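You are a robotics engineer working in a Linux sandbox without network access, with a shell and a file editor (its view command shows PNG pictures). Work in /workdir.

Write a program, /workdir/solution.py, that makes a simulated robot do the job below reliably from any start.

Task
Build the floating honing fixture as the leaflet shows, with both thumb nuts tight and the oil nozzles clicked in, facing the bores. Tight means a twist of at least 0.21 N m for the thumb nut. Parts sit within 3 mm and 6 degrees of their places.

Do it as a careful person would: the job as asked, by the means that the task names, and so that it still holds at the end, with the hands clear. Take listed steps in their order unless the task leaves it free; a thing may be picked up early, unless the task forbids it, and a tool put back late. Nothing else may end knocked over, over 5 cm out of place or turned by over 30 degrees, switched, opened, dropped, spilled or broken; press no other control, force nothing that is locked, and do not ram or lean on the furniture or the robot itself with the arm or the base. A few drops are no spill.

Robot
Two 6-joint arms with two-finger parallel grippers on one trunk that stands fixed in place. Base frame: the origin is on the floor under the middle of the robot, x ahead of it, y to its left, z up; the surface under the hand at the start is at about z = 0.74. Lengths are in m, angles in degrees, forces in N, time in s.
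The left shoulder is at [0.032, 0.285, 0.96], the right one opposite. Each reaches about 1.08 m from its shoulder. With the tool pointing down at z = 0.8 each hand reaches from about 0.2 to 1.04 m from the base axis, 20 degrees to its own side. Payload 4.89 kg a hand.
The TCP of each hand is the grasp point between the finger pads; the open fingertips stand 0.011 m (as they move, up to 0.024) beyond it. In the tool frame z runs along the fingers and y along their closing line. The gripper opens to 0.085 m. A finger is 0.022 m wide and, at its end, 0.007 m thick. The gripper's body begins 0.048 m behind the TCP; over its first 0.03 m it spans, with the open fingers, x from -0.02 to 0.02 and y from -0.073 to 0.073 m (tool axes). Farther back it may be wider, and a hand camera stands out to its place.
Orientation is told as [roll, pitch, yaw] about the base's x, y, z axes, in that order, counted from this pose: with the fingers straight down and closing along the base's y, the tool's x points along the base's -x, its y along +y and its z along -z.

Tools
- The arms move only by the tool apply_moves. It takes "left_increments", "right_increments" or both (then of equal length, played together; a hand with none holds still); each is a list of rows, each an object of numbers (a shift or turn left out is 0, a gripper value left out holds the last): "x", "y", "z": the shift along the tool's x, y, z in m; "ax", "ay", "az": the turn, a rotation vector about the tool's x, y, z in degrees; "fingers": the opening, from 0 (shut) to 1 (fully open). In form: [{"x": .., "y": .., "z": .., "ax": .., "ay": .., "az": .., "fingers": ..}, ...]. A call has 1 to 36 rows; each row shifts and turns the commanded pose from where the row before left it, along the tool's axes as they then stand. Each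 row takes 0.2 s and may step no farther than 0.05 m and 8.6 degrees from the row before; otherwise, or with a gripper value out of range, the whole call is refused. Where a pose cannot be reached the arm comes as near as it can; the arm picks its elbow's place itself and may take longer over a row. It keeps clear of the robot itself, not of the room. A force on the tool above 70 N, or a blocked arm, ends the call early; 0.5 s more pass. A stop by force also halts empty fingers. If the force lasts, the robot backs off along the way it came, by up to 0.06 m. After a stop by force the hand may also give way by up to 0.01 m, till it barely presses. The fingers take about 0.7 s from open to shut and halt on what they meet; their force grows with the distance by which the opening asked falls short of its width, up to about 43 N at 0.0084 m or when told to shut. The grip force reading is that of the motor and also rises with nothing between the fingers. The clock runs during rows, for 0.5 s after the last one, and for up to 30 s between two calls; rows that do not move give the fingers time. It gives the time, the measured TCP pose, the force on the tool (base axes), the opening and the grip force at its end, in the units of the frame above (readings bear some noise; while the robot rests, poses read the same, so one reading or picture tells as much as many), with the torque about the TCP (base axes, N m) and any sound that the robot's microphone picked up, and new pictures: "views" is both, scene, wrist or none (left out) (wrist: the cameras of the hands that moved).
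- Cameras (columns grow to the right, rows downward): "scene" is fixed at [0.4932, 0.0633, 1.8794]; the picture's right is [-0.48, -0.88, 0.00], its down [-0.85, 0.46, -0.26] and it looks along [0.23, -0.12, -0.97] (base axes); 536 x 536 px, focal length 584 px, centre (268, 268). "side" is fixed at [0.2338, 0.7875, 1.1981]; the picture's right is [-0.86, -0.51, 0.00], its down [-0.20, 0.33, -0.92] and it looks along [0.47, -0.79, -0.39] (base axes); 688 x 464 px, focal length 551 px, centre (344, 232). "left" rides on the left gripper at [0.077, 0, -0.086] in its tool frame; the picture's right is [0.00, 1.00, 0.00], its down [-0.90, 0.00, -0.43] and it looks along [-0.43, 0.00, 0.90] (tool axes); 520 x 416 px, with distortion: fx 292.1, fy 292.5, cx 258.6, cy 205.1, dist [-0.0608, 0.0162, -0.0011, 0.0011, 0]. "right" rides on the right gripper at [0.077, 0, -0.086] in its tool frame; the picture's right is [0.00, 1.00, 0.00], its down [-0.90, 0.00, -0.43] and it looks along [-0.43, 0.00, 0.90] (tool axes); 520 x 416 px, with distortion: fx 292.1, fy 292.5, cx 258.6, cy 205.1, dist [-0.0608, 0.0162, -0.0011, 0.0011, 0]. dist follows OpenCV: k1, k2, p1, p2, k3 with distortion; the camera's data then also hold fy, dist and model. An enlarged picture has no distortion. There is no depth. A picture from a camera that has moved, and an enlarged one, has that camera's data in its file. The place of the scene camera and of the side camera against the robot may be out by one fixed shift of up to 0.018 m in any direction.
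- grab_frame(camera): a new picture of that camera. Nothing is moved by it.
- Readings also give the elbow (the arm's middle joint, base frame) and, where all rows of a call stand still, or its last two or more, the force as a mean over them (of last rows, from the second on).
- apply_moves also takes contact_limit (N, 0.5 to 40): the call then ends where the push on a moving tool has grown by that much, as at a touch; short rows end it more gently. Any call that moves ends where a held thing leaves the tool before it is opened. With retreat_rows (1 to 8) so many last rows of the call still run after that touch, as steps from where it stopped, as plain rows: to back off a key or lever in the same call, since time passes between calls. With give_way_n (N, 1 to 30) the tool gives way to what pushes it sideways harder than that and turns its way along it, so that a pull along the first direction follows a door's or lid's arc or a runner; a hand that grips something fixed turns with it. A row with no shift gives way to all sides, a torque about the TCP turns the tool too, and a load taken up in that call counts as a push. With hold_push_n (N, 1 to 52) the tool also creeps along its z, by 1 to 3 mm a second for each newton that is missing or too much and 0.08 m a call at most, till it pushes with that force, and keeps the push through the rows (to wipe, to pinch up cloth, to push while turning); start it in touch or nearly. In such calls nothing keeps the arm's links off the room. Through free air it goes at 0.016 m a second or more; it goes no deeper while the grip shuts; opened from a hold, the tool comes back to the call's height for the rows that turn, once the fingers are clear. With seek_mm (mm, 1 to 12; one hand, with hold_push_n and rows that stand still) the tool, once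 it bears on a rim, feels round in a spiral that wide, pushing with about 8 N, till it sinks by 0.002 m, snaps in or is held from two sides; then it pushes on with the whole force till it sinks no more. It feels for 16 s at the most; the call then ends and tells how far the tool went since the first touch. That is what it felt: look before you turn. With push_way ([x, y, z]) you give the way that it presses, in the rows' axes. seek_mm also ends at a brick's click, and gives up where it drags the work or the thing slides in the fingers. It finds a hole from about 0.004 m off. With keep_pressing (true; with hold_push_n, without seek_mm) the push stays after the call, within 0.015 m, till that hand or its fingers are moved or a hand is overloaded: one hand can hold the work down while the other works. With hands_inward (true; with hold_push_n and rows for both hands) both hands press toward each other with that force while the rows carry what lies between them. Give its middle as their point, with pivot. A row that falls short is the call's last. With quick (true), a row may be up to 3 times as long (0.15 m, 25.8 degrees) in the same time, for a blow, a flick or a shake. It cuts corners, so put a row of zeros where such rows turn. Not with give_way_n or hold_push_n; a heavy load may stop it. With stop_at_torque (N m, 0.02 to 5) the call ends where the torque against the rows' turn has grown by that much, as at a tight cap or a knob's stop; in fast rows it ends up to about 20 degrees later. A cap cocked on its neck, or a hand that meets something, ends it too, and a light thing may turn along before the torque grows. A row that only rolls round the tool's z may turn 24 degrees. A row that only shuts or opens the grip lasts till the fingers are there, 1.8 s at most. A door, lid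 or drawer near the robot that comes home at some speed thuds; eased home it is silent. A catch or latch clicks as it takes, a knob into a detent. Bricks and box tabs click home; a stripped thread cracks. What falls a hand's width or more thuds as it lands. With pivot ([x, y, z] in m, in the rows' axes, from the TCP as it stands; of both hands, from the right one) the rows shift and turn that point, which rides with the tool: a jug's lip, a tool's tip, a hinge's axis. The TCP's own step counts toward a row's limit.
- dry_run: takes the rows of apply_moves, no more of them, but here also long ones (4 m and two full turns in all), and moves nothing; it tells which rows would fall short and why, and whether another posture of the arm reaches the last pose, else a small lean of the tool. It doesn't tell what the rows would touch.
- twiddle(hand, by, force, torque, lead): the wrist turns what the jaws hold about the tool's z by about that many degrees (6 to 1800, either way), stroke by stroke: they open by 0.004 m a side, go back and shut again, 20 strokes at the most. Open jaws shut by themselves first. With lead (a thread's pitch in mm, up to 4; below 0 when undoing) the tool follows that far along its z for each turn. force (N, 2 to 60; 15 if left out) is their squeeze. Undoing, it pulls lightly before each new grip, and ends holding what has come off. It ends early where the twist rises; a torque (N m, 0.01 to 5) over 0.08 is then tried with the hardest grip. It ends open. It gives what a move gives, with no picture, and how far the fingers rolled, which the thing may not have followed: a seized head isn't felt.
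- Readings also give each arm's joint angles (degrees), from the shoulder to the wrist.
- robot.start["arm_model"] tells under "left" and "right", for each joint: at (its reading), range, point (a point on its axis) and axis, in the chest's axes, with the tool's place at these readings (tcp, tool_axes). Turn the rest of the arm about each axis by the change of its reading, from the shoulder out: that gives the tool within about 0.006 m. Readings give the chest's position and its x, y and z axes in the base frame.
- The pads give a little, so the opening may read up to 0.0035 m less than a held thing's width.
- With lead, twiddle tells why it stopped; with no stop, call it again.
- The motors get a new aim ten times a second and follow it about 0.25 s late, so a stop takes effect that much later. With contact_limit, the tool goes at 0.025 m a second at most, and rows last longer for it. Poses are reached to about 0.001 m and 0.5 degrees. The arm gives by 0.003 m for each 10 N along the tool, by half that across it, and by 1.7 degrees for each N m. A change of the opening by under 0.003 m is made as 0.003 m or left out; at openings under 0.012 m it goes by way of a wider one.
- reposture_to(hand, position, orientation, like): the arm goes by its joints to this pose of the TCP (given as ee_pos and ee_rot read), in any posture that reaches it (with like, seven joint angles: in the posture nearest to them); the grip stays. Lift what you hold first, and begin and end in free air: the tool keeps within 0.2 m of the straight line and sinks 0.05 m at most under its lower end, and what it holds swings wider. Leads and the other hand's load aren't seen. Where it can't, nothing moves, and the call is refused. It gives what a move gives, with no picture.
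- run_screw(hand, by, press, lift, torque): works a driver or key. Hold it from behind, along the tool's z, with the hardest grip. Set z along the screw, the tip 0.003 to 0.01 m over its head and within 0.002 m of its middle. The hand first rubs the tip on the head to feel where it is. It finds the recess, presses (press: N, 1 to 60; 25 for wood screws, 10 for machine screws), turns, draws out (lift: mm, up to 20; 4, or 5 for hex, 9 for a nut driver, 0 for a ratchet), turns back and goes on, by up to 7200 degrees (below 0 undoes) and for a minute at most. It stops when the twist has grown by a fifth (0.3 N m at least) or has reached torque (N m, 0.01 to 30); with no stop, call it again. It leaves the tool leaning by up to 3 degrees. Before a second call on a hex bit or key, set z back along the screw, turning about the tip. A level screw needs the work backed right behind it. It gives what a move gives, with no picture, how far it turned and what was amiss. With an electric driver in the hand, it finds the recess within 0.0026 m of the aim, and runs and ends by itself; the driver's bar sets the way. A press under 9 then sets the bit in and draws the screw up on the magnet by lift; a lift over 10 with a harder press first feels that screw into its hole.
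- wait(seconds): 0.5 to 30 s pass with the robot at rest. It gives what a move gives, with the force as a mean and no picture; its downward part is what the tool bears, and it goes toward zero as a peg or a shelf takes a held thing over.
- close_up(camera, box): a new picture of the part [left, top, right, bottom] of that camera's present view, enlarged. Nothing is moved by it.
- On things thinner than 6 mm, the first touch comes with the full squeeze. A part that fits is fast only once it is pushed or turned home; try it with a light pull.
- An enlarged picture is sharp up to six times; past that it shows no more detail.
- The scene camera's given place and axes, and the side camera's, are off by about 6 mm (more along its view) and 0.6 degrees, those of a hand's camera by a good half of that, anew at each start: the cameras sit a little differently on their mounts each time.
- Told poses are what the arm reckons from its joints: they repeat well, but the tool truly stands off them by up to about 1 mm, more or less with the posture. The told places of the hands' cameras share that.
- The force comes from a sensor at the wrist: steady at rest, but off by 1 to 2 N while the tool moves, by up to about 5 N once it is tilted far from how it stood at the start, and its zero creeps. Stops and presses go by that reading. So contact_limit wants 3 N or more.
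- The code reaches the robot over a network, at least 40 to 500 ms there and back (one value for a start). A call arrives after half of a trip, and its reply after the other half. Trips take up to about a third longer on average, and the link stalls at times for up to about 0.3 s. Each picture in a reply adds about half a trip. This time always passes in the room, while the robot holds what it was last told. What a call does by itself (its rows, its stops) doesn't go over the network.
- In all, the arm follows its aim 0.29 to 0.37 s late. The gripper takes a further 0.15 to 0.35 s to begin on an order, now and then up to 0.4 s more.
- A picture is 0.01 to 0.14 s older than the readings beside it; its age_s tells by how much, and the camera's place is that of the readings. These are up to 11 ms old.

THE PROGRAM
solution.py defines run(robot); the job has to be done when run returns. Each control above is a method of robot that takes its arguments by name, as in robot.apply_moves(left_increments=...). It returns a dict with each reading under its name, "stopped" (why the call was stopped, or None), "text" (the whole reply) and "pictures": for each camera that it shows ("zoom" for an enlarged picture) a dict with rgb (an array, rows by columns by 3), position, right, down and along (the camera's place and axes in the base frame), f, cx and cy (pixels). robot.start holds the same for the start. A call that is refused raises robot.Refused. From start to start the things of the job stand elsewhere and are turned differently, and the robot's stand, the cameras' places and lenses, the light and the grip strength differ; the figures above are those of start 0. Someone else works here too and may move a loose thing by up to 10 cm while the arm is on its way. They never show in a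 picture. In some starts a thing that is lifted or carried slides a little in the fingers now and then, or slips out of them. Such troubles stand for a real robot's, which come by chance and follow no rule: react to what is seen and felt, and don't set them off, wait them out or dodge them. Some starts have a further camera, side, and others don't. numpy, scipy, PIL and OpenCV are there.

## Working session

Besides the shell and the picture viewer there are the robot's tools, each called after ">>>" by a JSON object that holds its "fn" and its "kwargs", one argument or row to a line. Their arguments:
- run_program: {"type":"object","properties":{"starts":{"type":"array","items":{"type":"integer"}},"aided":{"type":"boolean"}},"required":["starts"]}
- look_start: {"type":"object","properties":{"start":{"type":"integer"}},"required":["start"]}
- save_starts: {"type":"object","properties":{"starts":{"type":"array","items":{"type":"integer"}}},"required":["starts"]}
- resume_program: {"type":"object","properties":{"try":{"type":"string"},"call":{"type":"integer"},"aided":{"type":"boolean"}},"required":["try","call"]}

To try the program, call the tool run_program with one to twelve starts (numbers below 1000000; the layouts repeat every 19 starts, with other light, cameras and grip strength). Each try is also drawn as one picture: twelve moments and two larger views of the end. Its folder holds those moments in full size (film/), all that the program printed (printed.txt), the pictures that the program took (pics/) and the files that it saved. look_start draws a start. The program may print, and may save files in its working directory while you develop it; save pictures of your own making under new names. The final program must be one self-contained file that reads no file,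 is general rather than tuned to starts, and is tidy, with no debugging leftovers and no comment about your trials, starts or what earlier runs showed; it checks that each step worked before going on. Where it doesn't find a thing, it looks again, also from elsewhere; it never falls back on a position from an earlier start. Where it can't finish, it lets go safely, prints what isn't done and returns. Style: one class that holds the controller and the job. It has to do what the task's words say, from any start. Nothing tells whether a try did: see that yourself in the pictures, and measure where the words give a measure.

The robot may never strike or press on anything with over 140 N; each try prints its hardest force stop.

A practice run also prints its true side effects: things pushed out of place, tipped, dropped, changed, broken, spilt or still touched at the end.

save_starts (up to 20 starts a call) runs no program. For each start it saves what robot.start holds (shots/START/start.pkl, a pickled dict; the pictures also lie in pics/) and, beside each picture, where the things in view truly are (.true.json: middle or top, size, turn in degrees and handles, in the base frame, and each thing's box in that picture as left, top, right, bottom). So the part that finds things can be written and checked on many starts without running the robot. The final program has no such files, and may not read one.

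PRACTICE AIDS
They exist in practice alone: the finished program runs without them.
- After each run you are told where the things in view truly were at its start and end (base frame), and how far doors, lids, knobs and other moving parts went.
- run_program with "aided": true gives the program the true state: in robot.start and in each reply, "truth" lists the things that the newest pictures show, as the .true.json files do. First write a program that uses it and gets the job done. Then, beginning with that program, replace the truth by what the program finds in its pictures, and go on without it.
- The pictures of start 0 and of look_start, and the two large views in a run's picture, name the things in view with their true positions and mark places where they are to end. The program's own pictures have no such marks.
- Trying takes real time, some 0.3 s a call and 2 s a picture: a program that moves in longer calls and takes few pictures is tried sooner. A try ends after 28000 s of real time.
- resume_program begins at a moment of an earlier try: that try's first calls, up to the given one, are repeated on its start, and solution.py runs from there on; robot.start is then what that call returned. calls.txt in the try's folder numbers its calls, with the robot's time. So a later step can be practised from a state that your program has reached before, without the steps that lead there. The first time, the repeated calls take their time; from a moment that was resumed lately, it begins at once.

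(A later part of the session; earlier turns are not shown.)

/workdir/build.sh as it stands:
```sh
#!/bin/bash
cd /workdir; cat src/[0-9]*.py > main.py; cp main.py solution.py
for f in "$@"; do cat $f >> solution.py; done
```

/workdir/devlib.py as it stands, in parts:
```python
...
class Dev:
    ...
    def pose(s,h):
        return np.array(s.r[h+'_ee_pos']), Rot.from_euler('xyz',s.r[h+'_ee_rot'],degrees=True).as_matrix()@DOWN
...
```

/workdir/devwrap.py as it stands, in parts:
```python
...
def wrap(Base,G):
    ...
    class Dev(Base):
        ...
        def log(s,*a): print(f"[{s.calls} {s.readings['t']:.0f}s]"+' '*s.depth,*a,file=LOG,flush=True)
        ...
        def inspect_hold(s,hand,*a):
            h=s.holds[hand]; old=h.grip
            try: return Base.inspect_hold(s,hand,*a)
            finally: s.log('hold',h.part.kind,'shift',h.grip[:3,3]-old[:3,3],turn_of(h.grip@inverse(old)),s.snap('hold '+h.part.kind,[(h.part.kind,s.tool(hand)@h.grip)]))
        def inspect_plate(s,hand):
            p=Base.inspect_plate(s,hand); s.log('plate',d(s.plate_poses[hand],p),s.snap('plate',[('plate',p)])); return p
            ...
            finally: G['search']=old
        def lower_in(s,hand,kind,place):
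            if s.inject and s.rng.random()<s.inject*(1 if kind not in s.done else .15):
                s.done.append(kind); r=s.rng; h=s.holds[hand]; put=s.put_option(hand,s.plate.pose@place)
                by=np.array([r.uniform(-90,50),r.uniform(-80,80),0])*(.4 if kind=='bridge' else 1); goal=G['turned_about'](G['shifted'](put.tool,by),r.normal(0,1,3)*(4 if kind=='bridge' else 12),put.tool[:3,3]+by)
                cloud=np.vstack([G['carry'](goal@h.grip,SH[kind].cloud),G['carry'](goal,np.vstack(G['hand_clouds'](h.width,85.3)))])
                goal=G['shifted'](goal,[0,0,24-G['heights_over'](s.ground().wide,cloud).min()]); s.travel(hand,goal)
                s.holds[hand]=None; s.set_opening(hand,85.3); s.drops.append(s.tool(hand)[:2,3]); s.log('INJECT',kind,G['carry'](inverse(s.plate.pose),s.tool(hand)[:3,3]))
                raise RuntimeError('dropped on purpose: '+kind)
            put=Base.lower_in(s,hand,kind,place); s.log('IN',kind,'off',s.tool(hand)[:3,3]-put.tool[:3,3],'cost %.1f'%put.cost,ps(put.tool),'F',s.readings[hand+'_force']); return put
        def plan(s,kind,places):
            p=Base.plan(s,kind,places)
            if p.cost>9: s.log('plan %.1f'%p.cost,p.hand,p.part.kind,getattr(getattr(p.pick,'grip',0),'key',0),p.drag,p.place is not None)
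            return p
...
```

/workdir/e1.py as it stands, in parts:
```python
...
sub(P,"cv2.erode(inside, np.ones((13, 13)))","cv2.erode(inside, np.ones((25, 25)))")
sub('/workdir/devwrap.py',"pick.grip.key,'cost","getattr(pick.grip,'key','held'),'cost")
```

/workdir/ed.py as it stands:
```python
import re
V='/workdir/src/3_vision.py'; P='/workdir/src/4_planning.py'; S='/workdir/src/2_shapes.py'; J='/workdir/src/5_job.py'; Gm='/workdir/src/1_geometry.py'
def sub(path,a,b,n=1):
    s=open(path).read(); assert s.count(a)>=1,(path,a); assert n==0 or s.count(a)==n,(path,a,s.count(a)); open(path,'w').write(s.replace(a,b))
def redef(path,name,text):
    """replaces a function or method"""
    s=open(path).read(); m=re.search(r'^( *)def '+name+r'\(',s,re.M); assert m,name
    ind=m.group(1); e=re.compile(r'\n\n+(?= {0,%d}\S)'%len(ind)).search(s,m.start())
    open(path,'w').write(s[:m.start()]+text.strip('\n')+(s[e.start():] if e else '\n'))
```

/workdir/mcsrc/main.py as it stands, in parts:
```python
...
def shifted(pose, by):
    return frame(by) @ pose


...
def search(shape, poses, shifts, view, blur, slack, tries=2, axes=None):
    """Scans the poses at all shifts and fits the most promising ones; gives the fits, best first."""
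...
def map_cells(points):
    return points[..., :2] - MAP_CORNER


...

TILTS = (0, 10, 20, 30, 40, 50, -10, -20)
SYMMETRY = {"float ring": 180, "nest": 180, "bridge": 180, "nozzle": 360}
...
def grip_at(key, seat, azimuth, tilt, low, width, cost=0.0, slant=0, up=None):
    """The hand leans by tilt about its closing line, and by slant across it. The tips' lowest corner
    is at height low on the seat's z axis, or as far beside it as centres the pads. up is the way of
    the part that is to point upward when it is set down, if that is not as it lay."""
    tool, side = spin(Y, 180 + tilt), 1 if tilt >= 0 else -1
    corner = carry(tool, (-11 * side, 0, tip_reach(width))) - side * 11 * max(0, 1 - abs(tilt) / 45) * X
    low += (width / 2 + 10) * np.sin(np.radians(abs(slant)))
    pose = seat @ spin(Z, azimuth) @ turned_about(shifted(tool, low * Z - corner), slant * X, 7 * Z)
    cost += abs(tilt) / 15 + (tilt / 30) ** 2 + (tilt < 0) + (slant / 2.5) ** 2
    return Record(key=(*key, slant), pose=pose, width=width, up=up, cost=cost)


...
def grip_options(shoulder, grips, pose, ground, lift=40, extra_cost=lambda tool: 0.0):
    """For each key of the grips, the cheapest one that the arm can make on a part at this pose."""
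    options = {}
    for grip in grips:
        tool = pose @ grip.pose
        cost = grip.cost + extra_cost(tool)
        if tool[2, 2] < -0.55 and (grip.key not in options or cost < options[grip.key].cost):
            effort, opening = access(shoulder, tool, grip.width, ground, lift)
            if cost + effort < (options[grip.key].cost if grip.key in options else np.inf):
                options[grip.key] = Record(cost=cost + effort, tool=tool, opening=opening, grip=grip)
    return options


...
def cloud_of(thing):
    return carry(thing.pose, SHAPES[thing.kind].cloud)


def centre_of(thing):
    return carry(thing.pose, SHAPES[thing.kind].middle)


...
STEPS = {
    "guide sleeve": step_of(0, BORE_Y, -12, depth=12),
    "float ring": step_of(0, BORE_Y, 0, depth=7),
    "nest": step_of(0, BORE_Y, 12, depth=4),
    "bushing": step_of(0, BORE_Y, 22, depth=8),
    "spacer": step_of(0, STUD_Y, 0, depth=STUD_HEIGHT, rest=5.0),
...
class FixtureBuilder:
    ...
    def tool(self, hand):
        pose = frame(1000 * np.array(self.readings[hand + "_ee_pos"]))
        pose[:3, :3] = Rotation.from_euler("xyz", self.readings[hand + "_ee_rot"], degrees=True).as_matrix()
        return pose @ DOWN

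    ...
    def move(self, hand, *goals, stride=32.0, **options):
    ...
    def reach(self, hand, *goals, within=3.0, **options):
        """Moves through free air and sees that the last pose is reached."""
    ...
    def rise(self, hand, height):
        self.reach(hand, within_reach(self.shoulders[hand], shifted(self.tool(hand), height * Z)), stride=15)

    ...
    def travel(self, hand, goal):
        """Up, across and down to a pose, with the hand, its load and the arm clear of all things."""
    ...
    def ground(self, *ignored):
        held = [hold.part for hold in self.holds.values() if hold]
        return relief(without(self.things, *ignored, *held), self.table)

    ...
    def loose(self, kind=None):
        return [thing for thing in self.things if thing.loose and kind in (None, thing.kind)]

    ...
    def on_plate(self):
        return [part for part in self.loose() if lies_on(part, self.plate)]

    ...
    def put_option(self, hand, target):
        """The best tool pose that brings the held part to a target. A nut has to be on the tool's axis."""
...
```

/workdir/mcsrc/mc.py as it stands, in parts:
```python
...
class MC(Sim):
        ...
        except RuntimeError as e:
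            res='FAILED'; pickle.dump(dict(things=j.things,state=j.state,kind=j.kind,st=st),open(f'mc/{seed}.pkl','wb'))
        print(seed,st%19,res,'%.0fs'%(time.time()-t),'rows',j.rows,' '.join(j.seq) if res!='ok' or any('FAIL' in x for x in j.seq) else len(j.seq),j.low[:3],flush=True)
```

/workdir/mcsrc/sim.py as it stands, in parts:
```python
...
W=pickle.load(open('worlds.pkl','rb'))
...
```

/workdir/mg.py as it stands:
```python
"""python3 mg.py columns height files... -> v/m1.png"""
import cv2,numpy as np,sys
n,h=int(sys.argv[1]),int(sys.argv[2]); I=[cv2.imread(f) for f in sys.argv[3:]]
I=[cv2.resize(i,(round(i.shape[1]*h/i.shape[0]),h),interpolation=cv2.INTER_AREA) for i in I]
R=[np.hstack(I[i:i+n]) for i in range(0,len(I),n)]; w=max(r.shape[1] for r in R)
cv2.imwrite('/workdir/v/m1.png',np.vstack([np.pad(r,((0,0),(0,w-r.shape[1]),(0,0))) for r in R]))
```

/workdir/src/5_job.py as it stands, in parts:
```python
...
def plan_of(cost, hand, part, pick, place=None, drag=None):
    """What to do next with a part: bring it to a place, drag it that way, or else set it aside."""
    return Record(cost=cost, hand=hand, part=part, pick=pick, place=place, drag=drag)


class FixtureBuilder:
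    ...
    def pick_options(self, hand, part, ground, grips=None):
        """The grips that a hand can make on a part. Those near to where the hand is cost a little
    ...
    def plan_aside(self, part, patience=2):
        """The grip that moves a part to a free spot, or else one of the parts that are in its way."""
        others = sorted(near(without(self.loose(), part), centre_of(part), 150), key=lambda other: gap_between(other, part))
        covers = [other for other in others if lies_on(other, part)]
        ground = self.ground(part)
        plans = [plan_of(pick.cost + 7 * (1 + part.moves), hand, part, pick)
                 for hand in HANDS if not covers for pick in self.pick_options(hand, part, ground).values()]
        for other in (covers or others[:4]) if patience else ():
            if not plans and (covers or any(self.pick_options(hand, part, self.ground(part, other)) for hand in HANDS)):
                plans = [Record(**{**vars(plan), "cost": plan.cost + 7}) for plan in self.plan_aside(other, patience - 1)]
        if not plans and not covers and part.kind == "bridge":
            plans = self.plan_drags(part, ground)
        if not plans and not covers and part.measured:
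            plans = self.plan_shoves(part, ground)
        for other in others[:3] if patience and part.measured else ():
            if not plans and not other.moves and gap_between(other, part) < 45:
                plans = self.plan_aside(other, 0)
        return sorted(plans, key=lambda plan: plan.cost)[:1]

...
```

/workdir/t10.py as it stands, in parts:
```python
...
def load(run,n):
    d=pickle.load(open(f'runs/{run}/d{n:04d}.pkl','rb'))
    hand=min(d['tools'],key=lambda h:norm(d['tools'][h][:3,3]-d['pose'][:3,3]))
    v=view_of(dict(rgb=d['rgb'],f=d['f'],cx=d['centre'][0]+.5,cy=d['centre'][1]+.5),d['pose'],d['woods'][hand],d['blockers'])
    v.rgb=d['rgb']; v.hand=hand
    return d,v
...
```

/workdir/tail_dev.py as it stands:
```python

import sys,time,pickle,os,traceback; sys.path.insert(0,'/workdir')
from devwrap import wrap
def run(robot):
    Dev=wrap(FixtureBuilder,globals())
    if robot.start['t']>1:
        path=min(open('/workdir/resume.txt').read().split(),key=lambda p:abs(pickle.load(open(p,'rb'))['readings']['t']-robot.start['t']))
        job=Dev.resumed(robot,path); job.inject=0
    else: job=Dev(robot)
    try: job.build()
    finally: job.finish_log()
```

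```bash
cd /workdir; grep -n -E "nozzle|!!!|CHECK|plate \[|NEST" runs/024_start175/log.txt | awk -F: '$1>125' | cut -c1-215 | head -62; grep -c ok mc0.out; grep -v " ok .*rows [0-9]* [0-9]* \[\]" mc0.out | cut -c1-400
```

```text
126:[353 629s] NEST [(array([ 0.6, -0.7,  0.6]), 0.79), (array([ 3.9,  0.2, -0. ]), 0.37), (array([-2.7,  0. , -0.2]), 0.32)] sup=0.79 col=0.94 sig=0.53 mer=0.76
127:[355 631s] NEST [(array([-0.1, -0.2,  0.4]), 0.79), (array([ 3.3, -0.1, -0.1]), 0.35), (array([-3.5, -0.3, -0.2]), 0.32)] sup=0.79 col=0.89 sig=0.54 mer=0.73
138:[380 669s] plate [ 0.  -0.4 -0. ][-0.  0. -0.] sup=0.88 col=0.96 sig=0.16 mer=0.86
141:[388 682s] CHECKPOINT 388
146:[401 700s] plate [ 0.3 -0.2  0. ][-0. -0.  0.] sup=0.98 col=0.91 sig=0.17 mer=0.92
154:[412 890s] CHECKPOINT 412
159:[425 914s] plate [ 0.   0.3 -0. ][-0.  0. -0.] sup=0.96 col=0.97 sig=0.23 mer=0.94
167:[436 1107s] CHECKPOINT 436
168:[439 1113s] inspect right nozzle [613.7 -80.  747.5] tilt89.1 yaw-25.8 moved [ 3.8  1.  -0. ] sup=0.82 col=0.99 sig=0.91 mer=0.82
169:[439 1113s] GRASP right nozzle ('stem', 0, 38, 0, 0) cost 0.1 open 28
171:[445 1124s] hold nozzle shift [-0.3 -1.4 -0.3] [ 1.9  0.1 -0.1] sup=0.79 col=0.99 sig=0.75 mer=0.79
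172:[449 1136s] hold nozzle shift [ 1.7  0.3 -0.4] [-2.8 -0.2 -0.5] sup=0.82 col=0.98 sig=0.71 mer=0.81
174:[460 1162s] hold nozzle shift [-2.3 -1.9 -0.4] [ 0.1 -1.1 -0.3] sup=0.83 col=0.98 sig=0.81 mer=0.82
175:[461 1162s] plate [ 0.2 -0.2 -0. ][-0.  0. -0.] sup=0.94 col=0.99 sig=0.40 mer=0.93
176:[465 1170s] IN nozzle off [0.1 0.1 6.9] cost 0.4 [860.6 136.2 843.3] tilt1.2 yaw179.7 F [0.4, -0.4, -2.5]
177:[472 1180s] inspect left nozzle [861.7 135.4 754.7] tilt0.1 yaw180.0 moved [-0.3 -0.   0.2] sup=0.73 col=0.98 sig=0.79 mer=0.72
181:[483 1197s] SEAT left nozzle [0.1 0.2 0.3] tilt1.3 yaw-0.4 sup=0.87 col=0.98 sig=0.79 mer=0.86
182:[483 1197s] CHECKPOINT 483
183:[488 1212s] inspect right nozzle [ 966.8 -198.4  757.2] tilt84.7 yaw-0.3 moved [-0.9  0.3  2.6] sup=0.82 col=0.99 sig=0.91 mer=0.81
184:[488 1212s] GRASP right nozzle ('stem', 20, 30, 0, 0) cost 4.7 open 28
186:[496 1223s] hold nozzle shift [-0.2  3.   0.5] [-101.   -1.  -36.] sup=0.73 col=0.98 sig=0.72 mer=0.72
187:[500 1235s] hold nozzle shift [-0.1 -1.8  1.2] [ 3.1 -1.2  0.7] sup=0.69 col=0.81 sig=0.78 mer=0.60
188:[503 1242s] !!! the left hand did not get through: stopped in row 9 (left hand): the force on the tool changed by as much as was asked; the commanded pose now lies on the row's line, as far along as the tool got
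189:[512 1262s] ASIDE nozzle [610.7 -80.7 747.5] tilt89.1 yaw-24.9
190:[523 1268s] survey [('nozzle', 626, -38, 753, -0.0, 0.93)] lack {}
191:[523 1268s] CHECKPOINT 523
192:[525 1277s] NEST [(array([-4.2,  0.1, -0.1]), 0.34), (array([-1.9,  0. , -0. ]), 0.52), (array([ 2.8, -0. , -0. ]), 0.0)] sup=0.34 col=0.40 sig=0.14 mer=0.20
193:[536 1301s] inspect right nozzle [630.8 -83.7 747.5] tilt89.1 yaw-175.6 moved [ 0.9  0.4 -5.3] sup=0.83 col=0.99 sig=0.91 mer=0.83
194:[536 1301s] GRASP right nozzle ('stem', 0, 38, 0, 0) cost 0.1 open 28
196:[542 1310s] hold nozzle shift [-0.7 -1.4 -0.2] [ 0.8  0.1 -0.1] sup=0.78 col=0.97 sig=0.73 mer=0.77
197:[546 1320s] hold nozzle shift [ 1.6  1.9 -0.4] [ 0.2 -0.  -0.1] sup=0.88 col=0.98 sig=0.71 mer=0.87
199:[557 1342s] hold nozzle shift [-0.4 -1.1 -0.1] [  0.1  -0.1 -10.8] sup=0.80 col=0.98 sig=0.64 mer=0.79
200:[558 1342s] plate [ 0.2  0.  -0. ][ 0.  0. -0.] sup=0.94 col=0.98 sig=0.35 mer=0.93
201:[564 1351s] hold nozzle shift [ 0.3  0.4 -0.4] [-0.1  0.3  0.5] sup=0.81 col=0.98 sig=0.69 mer=0.80
202:[565 1351s] plate [0.  0.2 0. ][ 0.  -0.   0.1] sup=0.92 col=0.96 sig=0.31 mer=0.90
203:[571 1360s] hold nozzle shift [-0.3 -0.1 -0.1] [ 0.  -0.2  0.1] sup=0.81 col=0.98 sig=0.65 mer=0.80
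204:[572 1360s] plate [0.2 0.1 0. ][ 0. -0.  0.] sup=0.93 col=0.96 sig=0.32 mer=0.90
205:[577 1369s] !!! the nozzle does not go in
206:[585 1385s] ASIDE nozzle [692.4  15.1 747.5] tilt89.1 yaw-176.4
207:[596 1391s] survey [('nozzle', 674, 67, 750, 0.0, 0.93)] lack {}
208:[596 1391s] CHECKPOINT 596
209:[600 1402s] NEST [(array([-4.1,  0.1, -0. ]), 0.34), (array([-1.7, -0. ,  0. ]), 0.53), (array([ 6.1, -0. , -0. ]), 0.12)] sup=0.34 col=0.40 sig=0.13 mer=0.20
210:[610 1426s] inspect right nozzle [683.   21.7 747.5] tilt89.1 yaw10.7 moved [ 0.6 -0.4 -2.1] sup=0.81 col=0.99 sig=0.96 mer=0.81
211:[610 1426s] GRASP right nozzle ('stem', 0, 38, 180, 0) cost 0.4 open 28
213:[616 1436s] hold nozzle shift [-0.2  2.  -0.3] [ 2.4 -0.2 -0.5] sup=0.76 col=0.99 sig=0.85 mer=0.75
214:[620 1447s] hold nozzle shift [ 0.  -2.2 -0.3] [-1.9  0.4  0.4] sup=0.86 col=0.98 sig=0.72 mer=0.85
216:[631 1472s] hold nozzle shift [-1.1 -1.7 -0.5] [ 0.5  0.  -0.6] sup=0.82 col=0.98 sig=0.85 mer=0.81
217:[632 1472s] plate [0.4 0.3 0. ][ 0. -0.  0.] sup=0.93 col=0.98 sig=0.35 mer=0.92
218:[638 1481s] hold nozzle shift [ 0.3 -0.2 -0.3] [ 0.  -0.   0.1] sup=0.86 col=0.98 sig=0.80 mer=0.85
219:[639 1481s] plate [ 0.2 -0.1  0. ][ 0.  0. -0.] sup=0.94 col=0.97 sig=0.35 mer=0.92
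220:[643 1488s] hold nozzle shift [-0.4  0.2 -0.2] [-0.  -0.2 -0.1] sup=0.84 col=0.98 sig=0.85 mer=0.83
221:[644 1488s] plate [ 0.2  0.2 -0. ][ 0.  0. -0.] sup=0.94 col=0.97 sig=0.35 mer=0.92
222:[648 1496s] !!! the nozzle does not go in
223:[656 1512s] ASIDE nozzle [693.5  14.  747.5] tilt89.1 yaw-176.4
224:[667 1519s] survey [('nozzle', 637, 42, 752, 0.0, 0.92)] lack {}
225:[667 1519s] CHECKPOINT 667
226:[670 1528s] NEST [(array([-4.2, -0. , -0. ]), 0.35), (array([-2., -0.,  0.]), 0.55), (array([ 5.9, -0.2,  0.1]), 0.19)] sup=0.35 col=0.40 sig=0.13 mer=0.20
227:[680 1551s] inspect right nozzle [657.9   1.2 747.5] tilt89.1 yaw-154.1 moved [ 0.5  0.5 -4.3] sup=0.84 col=0.99 sig=0.91 mer=0.84
228:[680 1551s] GRASP right nozzle ('stem', 0, 38, 0, 0) cost 0.2 open 28
230:[687 1562s] hold nozzle shift [-0.6 -1.7 -0.6] [0.1 0.5 0.2] sup=0.84 col=0.99 sig=0.75 mer=0.83
231:[691 1572s] hold nozzle shift [0.9 1.7 0.2] [ 0.6 -0.6  0.1] sup=0.85 col=0.98 sig=0.73 mer=0.84
233:[702 1594s] hold nozzle shift [-0.3 -0.6 -0.2] [-0.3 -0.4  0.1] sup=0.86 col=0.98 sig=0.85 mer=0.85
84
24 5 FAILED 11s rows 348 sleL1! sleL3 sleL1! rinL0! MOVED(drag[ 28. -11.]) FAIL no float ring can be gripped FAIL no float ring can be gripped []
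73 16 FAILED 25s rows 1316 sleL1! sleL1! MOVED rinL1! MOVED rinL0! nesL0! nesL4! busR0 DROP busR0! busR6 busL0! MOVED spaR0! spaR2! MOVED briL0! MOVED nutR0! nutR0 nutL0 DROP FAIL no thumb nut can be gripped FAIL no thumb nut can be gripped []
93 17 FAILED 32s rows 1285 sleL2 sleR1! sleL8 sleR1! MOVED rinR0! rinR2! nesL0 nesR0! nesL2 nesR0! busR0! MOVED busR4! spaR0! spaR2! MOVED(drag[ 28. -64.])(drag[ 20. -46.]) FAIL no bridge can be gripped FAIL no bridge can be gripped []
96 1 FAILED 31s rows 1482 sleR1! sleR1! rinR0 DROP MOVED rinR20 rinL0! rinR6 rinR0! nesL0! MOVED nesL0! busR0 DROP busR0! busR4! spaR0! spaR4! MOVED briL0! MOVED nutR0! nutR0 DROP(drag[ 0. 70.]) nozL12 FAIL no thumb nut can be gripped FAIL no thumb nut can be gripped []
98 3 FAILED 32s rows 1424 sleL1 DROP sleL1! sleL1 DROP sleL1! rinL0 DROP rinL0! rinL6 rinL0! nesL0 DROP nesR5 nesL11 nesL0 DROP nesR5 nesL0! nesL9 nesR6 nesL0 DROP nesL0! busR0! MOVED FAIL no bushing can be gripped FAIL no bushing can be gripped []
```

```bash
cd /workdir && R=runs/024_start175; ls $R; sed -n '555,580p' $R/calls.txt | cut -c1-200; python3 mg.py 3 340 $R/d0496*.jpg $R/d0525*.jpg $R/d0557*.jpg $R/d0558*.jpg $R/d0631*.jpg $R/d0632*.jpg 2>&1 | tail -1
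```

```text
calls.txt
ck101.pkl
ck1011.pkl
ck1086.pkl
ck117.pkl
ck1173.pkl
ck137.pkl
ck168.pkl
ck188.pkl
ck211.pkl
ck231.pkl
ck252.pkl
ck272.pkl
ck291.pkl
ck330.pkl
ck351.pkl
ck388.pkl
ck412.pkl
ck43.pkl
ck436.pkl
ck483.pkl
ck523.pkl
ck596.pkl
ck667.pkl
ck739.pkl
ck825.pkl
ck83.pkl
ck911.pkl
d0049.pkl
d0049_see_nozzle.jpg
d0053.pkl
d0053_see_nozzle.jpg
d0066.pkl
d0066_see_guide_sleeve.jpg
d0074.pkl
d0074_hold_guide_sleeve.jpg
d0075.pkl
d0075_plate.jpg
d0083.pkl
d0083_seat_guide_sleeve.jpg
d0085.pkl
d0085_see_guide_sleeve.jpg
d0094.pkl
d0094_hold_guide_sleeve.jpg
d0095.pkl
d0095_plate.jpg
d0101.pkl
d0101_seat_guide_sleeve.jpg
d0105.pkl
d0105_see_float_ring.jpg
d0119.pkl
d0119_see_float_ring.jpg
d0128.pkl
d0128_hold_float_ring.jpg
d0129.pkl
d0129_plate.jpg
d0137.pkl
d0137_seat_float_ring.jpg
d0139.pkl
d0139_see_float_ring.jpg
d0153.pkl
d0153_see_float_ring.jpg
d0161.pkl
d0161_hold_float_ring.jpg
d0162.pkl
d0162_plate.jpg
d0168.pkl
d0168_seat_float_ring.jpg
d0170.pkl
d0170_see_nest.jpg
d0179.pkl
d0179_hold_nest.jpg
d0180.pkl
d0180_plate.jpg
d0188.pkl
d0188_seat_nest.jpg
d0190.pkl
d0190_see_nest.jpg
d0192.pkl
d0192_see_nest.jpg
d0202.pkl
d0202_hold_nest.jpg
d0203.pkl
d0203_plate.jpg
d0211.pkl
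d0211_seat_nest.jpg
d0214.pkl
d0214_see_bushing.jpg
d0222.pkl
d0222_hold_bushing.jpg
d0223.pkl
d0223_plate.jpg
d0231.pkl
d0231_seat_bushing.jpg
d0233.pkl
d0233_see_bushing.jpg
d0243.pkl
d0243_hold_bushing.jpg
d0244.pkl
d0244_plate.jpg
d0252.pkl
d0252_seat_bushing.jpg
d0256.pkl
d0256_see_spacer.jpg
d0264.pkl
d0264_hold_spacer.jpg
d0265.pkl
d0265_plate.jpg
d0272.pkl
d0272_seat_spacer.jpg
d0274.pkl
d0274_see_spacer.jpg
d0293.pkl
d0293_nest.jpg
d0295.pkl
d0295_nest.jpg
d0299.pkl
d0299_see_spacer.jpg
d0313.pkl
d0313_see_spacer.jpg
d0321.pkl
d0321_hold_spacer.jpg
d0322.pkl
d0322_plate.jpg
d0330.pkl
d0330_seat_spacer.jpg
d0332.pkl
d0332_see_bridge.jpg
d0353.pkl
d0353_nest.jpg
d0355.pkl
d0355_nest.jpg
d0359.pkl
d0359_see_bridge.jpg
d0370.pkl
d0370_see_bridge.jpg
d0379.pkl
d0379_hold_bridge.jpg
d0380.pkl
d0380_plate.jpg
d0388.pkl
d0388_seat_bridge.jpg
d0391.pkl
d0391_see_thumb_nut.jpg
d0400.pkl
d0400_hold_thumb_nut.jpg
d0401.pkl
d0401_plate.jpg
d0412.pkl
d0412_seat_thumb_nut.jpg
d0416.pkl
d0416_see_thumb_nut.jpg
d0424.pkl
d0424_hold_thumb_nut.jpg
d0425.pkl
d0425_plate.jpg
d0436.pkl
d0436_seat_thumb_nut.jpg
d0439.pkl
d0439_see_nozzle.jpg
d0445.pkl
d0445_hold_nozzle.jpg
d0449.pkl
d0449_hold_nozzle.jpg
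d0460.pkl
d0460_hold_nozzle.jpg
d0461.pkl
d0461_plate.jpg
d0472.pkl
d0472_see_nozzle.jpg
d0483.pkl
d0483_seat_nozzle.jpg
d0488.pkl
d0488_see_nozzle.jpg
d0496.pkl
d0496_hold_nozzle.jpg
d0500.pkl
d0500_hold_nozzle.jpg
d0525.pkl
d0525_nest.jpg
d0536.pkl
d0536_see_nozzle.jpg
d0542.pkl
d0542_hold_nozzle.jpg
d0546.pkl
d0546_hold_nozzle.jpg
d0557.pkl
d0557_hold_nozzle.jpg
d0558.pkl
d0558_plate.jpg
d0564.pkl
d0564_hold_nozzle.jpg
d0565.pkl
d0565_plate.jpg
d0571.pkl
d0571_hold_nozzle.jpg
d0572.pkl
d0572_plate.jpg
d0600.pkl
d0600_nest.jpg
d0610.pkl
d0610_see_nozzle.jpg
d0616.pkl
d0616_hold_nozzle.jpg
d0620.pkl
d0620_hold_nozzle.jpg
d0631.pkl
d0631_hold_nozzle.jpg
d0632.pkl
d0632_plate.jpg
d0638.pkl
d0638_hold_nozzle.jpg
d0639.pkl
d0639_plate.jpg
d0643.pkl
d0643_hold_nozzle.jpg
d0644.pkl
d0644_plate.jpg
d0670.pkl
d0670_nest.jpg
d0680.pkl
d0680_see_nozzle.jpg
d0687.pkl
d0687_hold_nozzle.jpg
d0691.pkl
d0691_hold_nozzle.jpg
d0702.pkl
d0702_hold_nozzle.jpg
d0703.pkl
d0703_plate.jpg
d0709.pkl
d0709_hold_nozzle.jpg
d0710.pkl
d0710_plate.jpg
d0714.pkl
d0714_hold_nozzle.jpg
d0715.pkl
d0715_plate.jpg
d0741.pkl
d0741_nest.jpg
d0752.pkl
d0752_see_nozzle.jpg
d0765.pkl
d0765_see_nozzle.jpg
d0771.pkl
d0771_hold_nozzle.jpg
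d0775.pkl
d0775_hold_nozzle.jpg
d0786.pkl
d0786_hold_nozzle.jpg
d0787.pkl
d0787_plate.jpg
d0793.pkl
d0793_hold_nozzle.jpg
d0794.pkl
d0794_plate.jpg
d0800.pkl
d0800_hold_nozzle.jpg
d0801.pkl
d0801_plate.jpg
d0829.pkl
d0829_nest.jpg
d0840.pkl
d0840_see_nozzle.jpg
d0855.pkl
d0855_see_nozzle.jpg
d0861.pkl
d0861_hold_nozzle.jpg
d0864.pkl
d0864_hold_nozzle.jpg
d0875.pkl
d0875_hold_nozzle.jpg
d0876.pkl
d0876_plate.jpg
d0881.pkl
d0881_hold_nozzle.jpg
d0882.pkl
d0882_plate.jpg
d0886.pkl
d0886_hold_nozzle.jpg
d0887.pkl
d0887_plate.jpg
d0915.pkl
d0915_nest.jpg
d0926.pkl
d0926_see_nozzle.jpg
d0931.pkl
d0931_see_nozzle.jpg
d0936.pkl
d0936_see_nozzle.jpg
d0954.pkl
d0954_see_nozzle.jpg
d0960.pkl
d0960_hold_nozzle.jpg
d0963.pkl
d0963_hold_nozzle.jpg
d0974.pkl
d0974_hold_nozzle.jpg
d0975.pkl
d0975_plate.jpg
d0981.pkl
d0981_hold_nozzle.jpg
d0982.pkl
d0982_plate.jpg
d0988.pkl
d0988_hold_nozzle.jpg
d0989.pkl
d0989_plate.jpg
d1014.pkl
d1014_nest.jpg
d1024.pkl
d1024_see_nozzle.jpg
d1030.pkl
d1030_hold_nozzle.jpg
d1035.pkl
d1035_hold_nozzle.jpg
d1047.pkl
d1047_hold_nozzle.jpg
d1048.pkl
d1048_plate.jpg
d1054.pkl
d1054_hold_nozzle.jpg
d1055.pkl
d1055_plate.jpg
d1061.pkl
d1061_hold_nozzle.jpg
d1062.pkl
d1062_plate.jpg
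d1089.pkl
d1089_nest.jpg
d1101.pkl
d1101_see_nozzle.jpg
d1117.pkl
d1117_see_nozzle.jpg
d1123.pkl
d1123_hold_nozzle.jpg
d1126.pkl
d1126_hold_nozzle.jpg
d1137.pkl
d1137_hold_nozzle.jpg
d1138.pkl
d1138_plate.jpg
d1142.pkl
d1142_hold_nozzle.jpg
d1143.pkl
d1143_plate.jpg
d1149.pkl
d1149_hold_nozzle.jpg
d1150.pkl
d1150_plate.jpg
d1176.pkl
d1176_nest.jpg
d1187.pkl
d1187_see_nozzle.jpg
d1191.pkl
d1191_see_nozzle.jpg
d1195.pkl
d1195_see_nozzle.jpg
d1204.pkl
d1204_hold_nozzle.jpg
d1208.pkl
d1208_hold_nozzle.jpg
d1220.pkl
d1220_hold_nozzle.jpg
d1221.pkl
d1221_plate.jpg
d1227.pkl
d1227_hold_nozzle.jpg
d1228.pkl
d1228_plate.jpg
d1234.pkl
d1234_hold_nozzle.jpg
d1235.pkl
d1235_plate.jpg
film
film.png
log.txt
pics
printed.txt
solution.py
555 1339.3 s apply_moves
556 1341.9 s apply_moves
557 1342.0 s close_up
558 1343.6 s close_up
559 1345.6 s apply_moves
560 1346.6 s apply_moves
561 1347.5 s apply_moves
562 1349.6 s apply_moves
563 1350.9 s apply_moves
564 1351.0 s close_up
565 1352.5 s close_up
566 1354.5 s apply_moves
567 1355.5 s apply_moves
568 1356.4 s apply_moves
569 1358.4 s apply_moves
570 1359.7 s apply_moves
571 1359.8 s close_up
572 1361.4 s close_up
573 1363.5 s apply_moves
574 1364.4 s apply_moves
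575 1365.3 s apply_moves
576 1367.4 s apply_moves
577 1368.7 s apply_moves
578 1370.2 s apply_moves
579 1371.9 s apply_moves
580 1374.2 s apply_moves
```

View /workdir/v/m1.png

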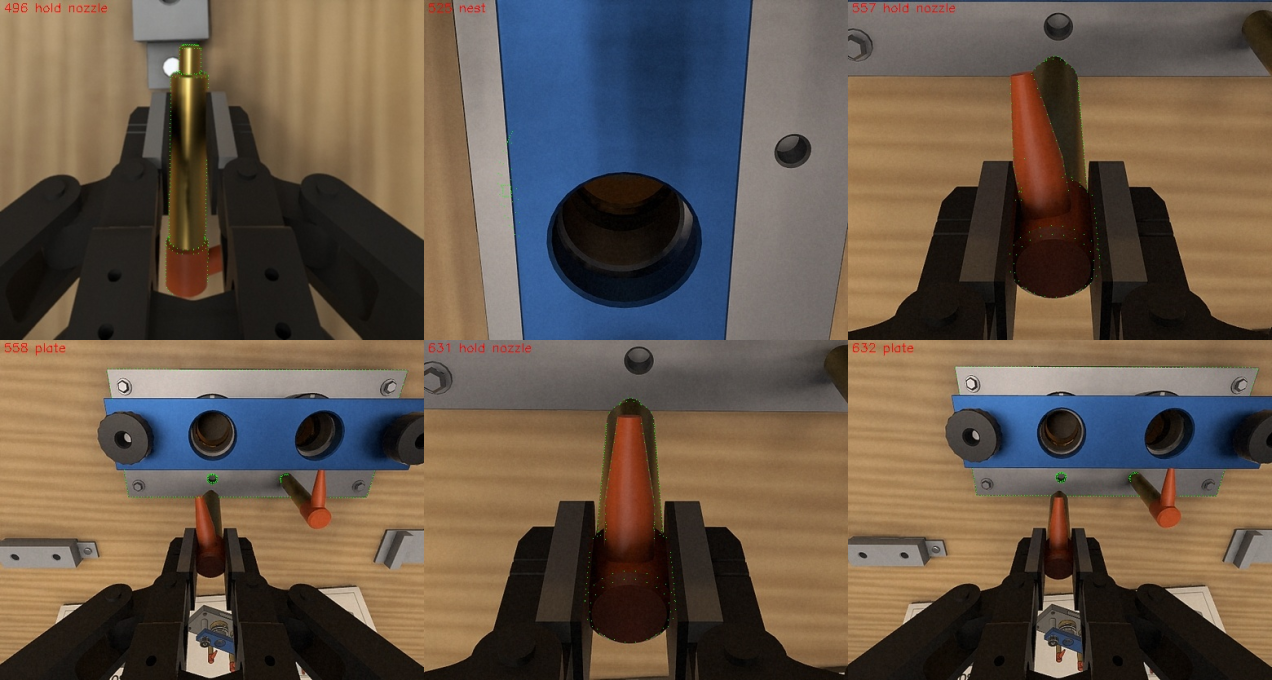

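```bash
cd /workdir && grep -h "IN nozzle" runs/02[1-4]*/log.txt | sed -E 's/.*off \[ *([-0-9.]+) +([-0-9.]+) +([-0-9.]+) *\].*F (.*)/\3/' | sort -n | tr '\n' ' '; echo; sed -n '461,467p' runs/024_start175/calls.txt | tr '\n' ';'; echo; grep -E "^\[(46[5-9]|47[0-9]|48[0-3]) " runs/024_start175/log.txt | cut -c1-230; grep -B9 -A14 "nozzle does not go in" runs/023_start133/log.txt | cut -c1-150; sed -n 4,5p runs/024_start175/log.txt | cut -c1-200; grep calib runs/024_start175/log.txt
```

```text
4.7 4.8 4.9 4.9 4.9 5. 5.1 5.1 5.1 5.2 5.2 5.3 5.4 5.5 5.5 5.6 5.7 5.7 5.7 5.8 5.8 5.8 5.9 5.9 5.9 6. 6. 6.1 6.1 6.1 6.2 6.2 6.2 6.3 6.3 6.3 6.4 6.4 6.4 6.5 6.5 6.5 6.5 6.6 6.6 6.6 6.6 6.7 6.7 6.7 6.8 6.8 6.8 6.8 6.9 6.9 7. 7. 7.1 7.1 7.2 7.3 7.3 7.4 7.4 7.4 7.5 7.6 7.6 7.6 7.6 7.6 7.7 
461 1163.8 s close_up;462 1165.8 s apply_moves;463 1166.7 s apply_moves;464 1167.7 s apply_moves;465 1169.7 s apply_moves;466 1172.7 s apply_moves;467 1173.6 s apply_moves;
[465 1170s] IN nozzle off [0.1 0.1 6.9] cost 0.4 [860.6 136.2 843.3] tilt1.2 yaw179.7 F [0.4, -0.4, -2.5]
[472 1180s] inspect left nozzle [861.7 135.4 754.7] tilt0.1 yaw180.0 moved [-0.3 -0.   0.2] sup=0.73 col=0.98 sig=0.79 mer=0.72
[477 1189s]   ~ apply_moves {'hold_push_n': 15, 'push_way': [-0.020744545092736863, -0.0027090464345469545, 0.9997811385079778]} [0.8623, 0.1355, 0.8697] F [-0.9, -0.3, 15.3] T [0.06, 0.07, 0.0] op 0.0 
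[478 1191s]   ~ apply_moves {'hold_push_n': 25, 'push_way': [-0.020744545092736863, -0.0027090464345469545, 0.9997811385079778]} [0.863, 0.1356, 0.8693] F [-0.9, -0.3, 24.1] T [0.07, 0.15, 0.02] op 0.0 
[479 1193s]   ~ apply_moves {'hold_push_n': 35, 'push_way': [-0.020744545092736863, -0.0027090464345469545, 0.9997811385079778]} [0.8633, 0.1351, 0.8659] F [-3.3, 0.2, 36.1] T [0.09, 0.25, 0.01] op 0.0 heard: snap
[483 1197s] SEAT left nozzle [0.1 0.2 0.3] tilt1.3 yaw-0.4 sup=0.87 col=0.98 sig=0.79 mer=0.86
[483 1197s] CHECKPOINT 483
[401 1096s] hold nozzle shift [ 0.   0.9 -0.4] [0.3 0.5 0.2] sup=0.81 col=0.98 sig=0.81 mer=0.80
[404 1108s] hold nozzle shift [0.1 0.  0.9] [ 0.9 -0.6  0.1] sup=0.78 col=0.98 sig=0.72 mer=0.77
[408 1116s] closed 15.8 of 16.0 F [-1.0, -0.4, -1.4] 49.6
[415 1134s] hold nozzle shift [-1.5  1.8 -3.7] [-0.1 -3.5 -0.2] sup=0.81 col=0.98 sig=0.74 mer=0.80
[416 1134s] plate [ 0.4  0.1 -0. ][ 0.  0. -0.] sup=0.94 col=0.99 sig=0.33 mer=0.94
[422 1143s] hold nozzle shift [-0.6  0.2 -0.2] [-0.1 -0.2  0. ] sup=0.80 col=0.98 sig=0.74 mer=0.79
[423 1143s] plate [ 0.3  0.2 -0. ][ 0.  0. -0.] sup=0.93 col=0.96 sig=0.33 mer=0.91
[427 1150s] hold nozzle shift [ 3.9 -0.1  1.4] [-0.1  3.2  0.3] sup=0.83 col=0.98 sig=0.86 mer=0.82
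[428 1150s] plate [ 0.3  0.  -0. ][0. 0. 0.] sup=0.94 col=0.99 sig=0.33 mer=0.93
[433 1159s] !!! the nozzle does not go in
[441 1175s] ASIDE nozzle [ 673.4 -126.4  746.7] tilt89.1 yaw-175.7
[452 1182s] survey [('nozzle', 708, -83, 748, 0.0, 0.87)] lack {}
[452 1182s] CHECKPOINT 452
[455 1192s] NEST [(array([-4.1,  0. ,  0. ]), 0.31), (array([-1.1,  0. ,  0. ]), 0.71), (array([ 5.5, -0.1, -0. ]), 0.27)] sup=0.31 col=0.67 sig=0.11 
[466 1216s] inspect left nozzle [ 699.5 -125.8  746.7] tilt89.1 yaw-11.2 moved [1.1 1.8 0.1] sup=0.89 col=0.99 sig=0.95 mer=0.88
[466 1216s] GRASP left nozzle ('stem', 20, 30, 180, 0) cost 3.1 open 28
[470 1224s] closed 13.7 of 14.0 F [0.4, -0.7, -0.4] 49.8
[472 1226s] hold nozzle shift [ 0.1  1.7 -0.2] [-2.8 -0.5 -1.7] sup=0.85 col=0.99 sig=0.95 mer=0.84
[476 1241s] hold nozzle shift [-0.   2.7  1.2] [ 4.6  0.8 -0.8] sup=0.78 col=0.94 sig=0.72 mer=0.75
[480 1249s] closed 15.8 of 16.0 F [-1.3, 0.1, -0.6] 49.4
[487 1263s] hold nozzle shift [-4.7  0.1 -0.5] [ 0.2 -2.4  0.1] sup=0.78 col=0.98 sig=0.80 mer=0.77
[488 1263s] plate [ 0.5 -0.  -0. ][ 0.  0. -0.] sup=0.94 col=0.98 sig=0.33 mer=0.92
[492 1271s] IN nozzle off [-0.  -0.3  6.8] cost 1.0 [859.5 -88.5 842.9] tilt2.5 yaw-180.0 F [-0.3, 0.5, -1.5]
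[499 1281s] inspect right nozzle [860.9 -87.7 753.8] tilt0.0 yaw-179.2 moved [-1.   0.  -0.1] sup=0.69 col=0.98 sig=0.79 mer=0.68
[43 88s] CHECKPOINT 43
[43 88s] plan 12.8 left nozzle ('stem', 20, 62, 0, 0) None False
[27 50s] calib left [0.2 2.7 4.5][ 0.2  0.2 -0. ] plate [810.6  98.7 759.5] tilt0.0 yaw-0.1
[43 88s] calib right [-1.2  1.3 -7.5][0.2 0.  0.3] plate [812.1 100.7 760.7] tilt0.0 yaw0.0
```

```bash
cd /workdir && cat > e6.py <<'EOF'
from ed import *
redef(J,'lower_in','''
    def feel_down(self, hand, tool, depth):
        """Lowers the held part toward a tool pose till it meets something; tells how far short it stops."""
        self.reach(hand, shifted(tool, (depth + 5) * Z), within=0.6, stride=8)
        self.move(hand, shifted(tool, -3.5 * Z), stride=2.5, contact_limit=9)
        return self.tool(hand)[2, 3] - tool[2, 3]

    def lower_in(self, hand, kind, place):
        """Lines the held part up over its place and lowers it as far as it goes by itself. As a nozzle
        goes in only a little way, it feels for the plate beside its hole where that is in doubt."""
        step, put = STEPS[kind], self.put_option(hand, self.plate_poses[hand] @ place)
        self.travel(hand, shifted(put.tool, step.hover * Z))
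        for attempt in range(3):
            self.inspect_hold(hand)
            seat = self.inspect_plate(hand) @ place
            put, rest = self.put_option(hand, seat), step.rest
            if attempt and kind == "nozzle":
                rest = self.feel_down(hand, shifted(put.tool, 12 * seat[:3, 0]), step.depth) - 2
                self.rise(hand, 6)
            if self.feel_down(hand, put.tool, step.depth) < rest:
                return put
            self.rise(hand, put.tool[2, 3] + step.hover - self.tool(hand)[2, 3])
        raise RuntimeError(f"the {kind} does not go in")
''')
sub('/workdir/devwrap.py','''        def plan(s,kind,places):''','''        def feel_down(s,hand,tool,depth):
            r=Base.feel_down(s,hand,tool,depth); s.log('feel %s %.1f'%(s.holds[hand].part.kind,r),'F',s.readings[hand+'_force']); return r
        def plan(s,kind,places):''')
EOF
python3 e6.py; ./build.sh tail_dev.py
for k in "guide sleeve" "float ring" nest bushing spacer bridge "thumb nut"; do echo -n "$k: "; grep -h "IN $k" runs/02[1-4]*/log.txt | sed -E 's/.*off \[ *([-0-9.]+) +([-0-9.]+) +([-0-9.]+) *\].*F (.*)/\3/' | python3 -c "
import sys,numpy as np
a=np.array([float(x) for x in sys.stdin]); print(len(a),'mean %.1f sd %.1f'%(a.mean(),a.std()),np.sort(a)[:2],np.sort(a)[-6:])"; done
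python3 - <<'EOF'
import glob,re,collections
c=collections.Counter()
for f in glob.glob('/workdir/runs/02[1-4]*/log.txt'):
    if '175' in f: continue
    L=open(f).read().split('\n'); n=0
    for l in L:
        if '] plate [' in l: n+=1
        m=re.search(r'IN (.*) off',l)
        if m: c[m.group(1),n]+=1; n=0
        if 'CHECKPOINT' in l: n=0
print(sorted((k,v) for k,v in c.items() if k[1]>1))
EOF
```

```text
guide sleeve: 84 mean 0.4 sd 0.3 [-0.2 -0.2] [0.9 1.  1.  1.2 1.3 1.5]
float ring: 81 mean 0.7 sd 0.3 [0.2 0.3] [1.1 1.1 1.1 1.2 1.2 1.3]
nest: 78 mean 0.7 sd 0.4 [-0.3 -0.2] [1.2 1.3 1.3 1.4 1.5 2.9]
bushing: 76 mean 0.5 sd 0.3 [-0.4 -0.2] [1.  1.  1.  1.1 1.2 1.3]
spacer: 76 mean 0.3 sd 0.4 [-0.4 -0.3] [0.9 0.9 1.1 1.2 1.3 2.7]
bridge: 37 mean 1.0 sd 0.5 [-0.1 -0. ] [1.5 1.5 1.5 1.7 1.7 1.9]
thumb nut: 74 mean 7.7 sd 0.4 [6.7 6.9] [8.4 8.4 8.5 8.5 8.6 8.9]
[(('nest', 2), 1), (('nozzle', 2), 2), (('nozzle', 3), 3), (('spacer', 2), 6), (('thumb nut', 2), 1)]
```

```bash
cd /workdir && grep -c " ok " mc0.out; grep FAILED mc0.out | sed -E 's/rows.* (\S+ \S+ \S+ FAIL no [a-z ]* can be gripped).*/\1/' | cut -c1-120; cat > mcv.py <<'EOF'
from mc import *
ims=[]
for seed in sys.argv[1:]:
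    d=pickle.load(open(f'mc/{seed}.pkl','rb')); j=MC(W[d['st']],d['st']); j.things=d['things']; j.plate=j.things[0]
    h=j.ground().tight; im=cv2.applyColorMap(np.clip((h-j.table)*2.5+60*(h>j.table+.5),0,255).astype(np.uint8),cv2.COLORMAP_VIRIDIS)
    P=j.on_plate() or j.loose(d['kind'])
    for p in P:
        for c in map_cells(cloud_of(p)).astype(int): cv2.circle(im,tuple(map(int,c)),0,(0,0,255),-1)
    print(seed,d['kind'],[(p.kind,centre_of(p).round().tolist(),round(p.pose[2,2],1)) for p in P])
    c=map_cells(centre_of(P[0])).astype(int); c=np.clip(c,(200,260),(990,1530))
    im=np.ascontiguousarray(im[c[1]-260:c[1]+260,c[0]-200:c[0]+200].transpose(1,0,2)[::-1,::-1]); cv2.putText(im,seed,(5,20),0,.7,(255,255,255),2); ims.append(im)
while len(ims)%3: ims.append(0*ims[0])
cv2.imwrite('v/m1.png',cv2.resize(np.vstack([np.hstack(ims[i:i+3]) for i in range(0,len(ims),3)]),None,fx=.8,fy=.8))
EOF
python3 mcv.py $(grep FAILED mc0.out | cut -d' ' -f1 | head -6)
```

```text
86
24 5 FAILED 11s can be gripped FAIL no float ring can be gripped
73 16 FAILED 25s can be gripped FAIL no thumb nut can be gripped
93 17 FAILED 32s can be gripped FAIL no bridge can be gripped
96 1 FAILED 31s can be gripped FAIL no thumb nut can be gripped
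98 3 FAILED 32s can be gripped FAIL no bushing can be gripped
24 float ring [('float ring', [1141.0, 275.0, 748.0], np.float64(1.0))]
73 thumb nut [('thumb nut', [868.0, 34.0, 770.0], np.float64(1.0))]
93 bridge [('bridge', [1140.0, 152.0, 746.0], np.float64(1.0))]
96 thumb nut [('thumb nut', [866.0, 23.0, 776.0], np.float64(0.0))]
98 bushing [('bushing', [1122.0, -223.0, 750.0], np.float64(1.0))]
```

View /workdir/v/m1.png

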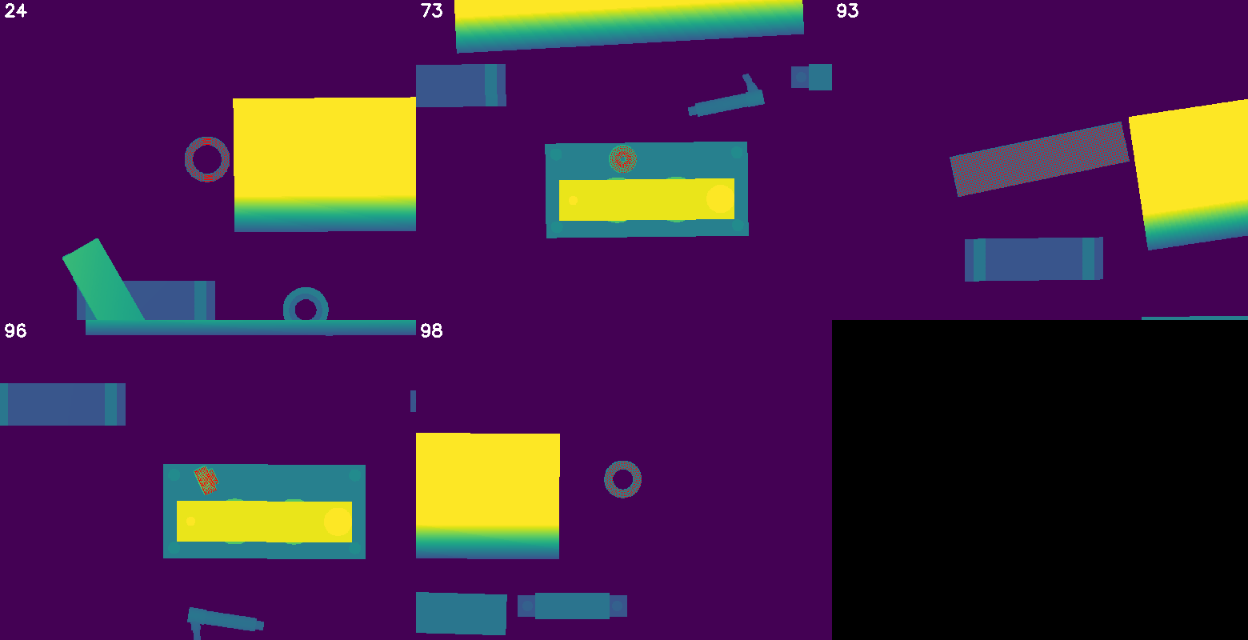

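```bash
cd /workdir && pkill -f mc.py; cat > e7.py <<'EOF'
from ed import *
sub(P,"TILTS = (0, 10, 20, 30, 40, 50, -10, -20)","TILTS = (0, 10, 20, 30, 40, 50, 62, -10, -20)")
sub(P,"(tilt < 0) + (slant / 2.5) ** 2","(tilt < 0) + 25 * (tilt > 50) + (slant / 2.5) ** 2")
sub(P,"if tool[2, 2] < -0.55 and (","if tool[2, 2] < -0.45 and (")
sub(J,'''        if not plans and not covers and part.kind == "bridge":
''','''        if not plans and not covers and part.measured:
            narrow = Record(**{**vars(ground), "wide": ground.easy})
            plans = [plan_of(pick.cost + 40, hand, part, pick)
                     for hand in HANDS for pick in self.pick_options(hand, part, narrow).values()]
        if not plans and not covers and part.kind == "bridge":
''')
EOF
python3 e7.py; ./build.sh tail_dev.py; (for s in 24 73 93; do python3 mc.py $s $((s+1)); done > a.out & for s in 96 98; do python3 mc.py $s $((s+1)); done > b.out; wait); cat a.out b.out | sed -E 's/rows.* (\S+ \S+ \S+ FAIL no [a-z ]* can be gripped).*/\1/' | cut -c1-200; grep -n "def plan_aside" -A26 src/5_job.py | tail -16
```

```text
24 5 FAILED 15s can be gripped FAIL no float ring can be gripped
73 16 FAILED 38s can be gripped FAIL no thumb nut can be gripped
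93 17 FAILED 44s can be gripped FAIL no bridge can be gripped
96 1 FAILED 44s can be gripped FAIL no thumb nut can be gripped
98 3 FAILED 51s can be gripped FAIL no bushing can be gripped
372-            narrow = Record(**{**vars(ground), "wide": ground.easy})
373-            plans = [plan_of(pick.cost + 40, hand, part, pick)
374-                     for hand in HANDS for pick in self.pick_options(hand, part, narrow).values()]
375-        if not plans and not covers and part.kind == "bridge":
376-            plans = self.plan_drags(part, ground)
377-        if not plans and not covers and part.measured:
378-            plans = self.plan_shoves(part, ground)
379-        for other in others[:3] if patience and part.measured else ():
380-            if not plans and not other.moves and gap_between(other, part) < 45:
381-                plans = self.plan_aside(other, 0)
382-        return sorted(plans, key=lambda plan: plan.cost)[:1]
383-
384-    def plan_drags(self, part, ground):
385-        """The clear ways to slide the bridge, where it cannot be lifted, to where it can be, or else
386-        toward an arm."""
387-        cloud, plans = cloud_of(part)[::7], []
```

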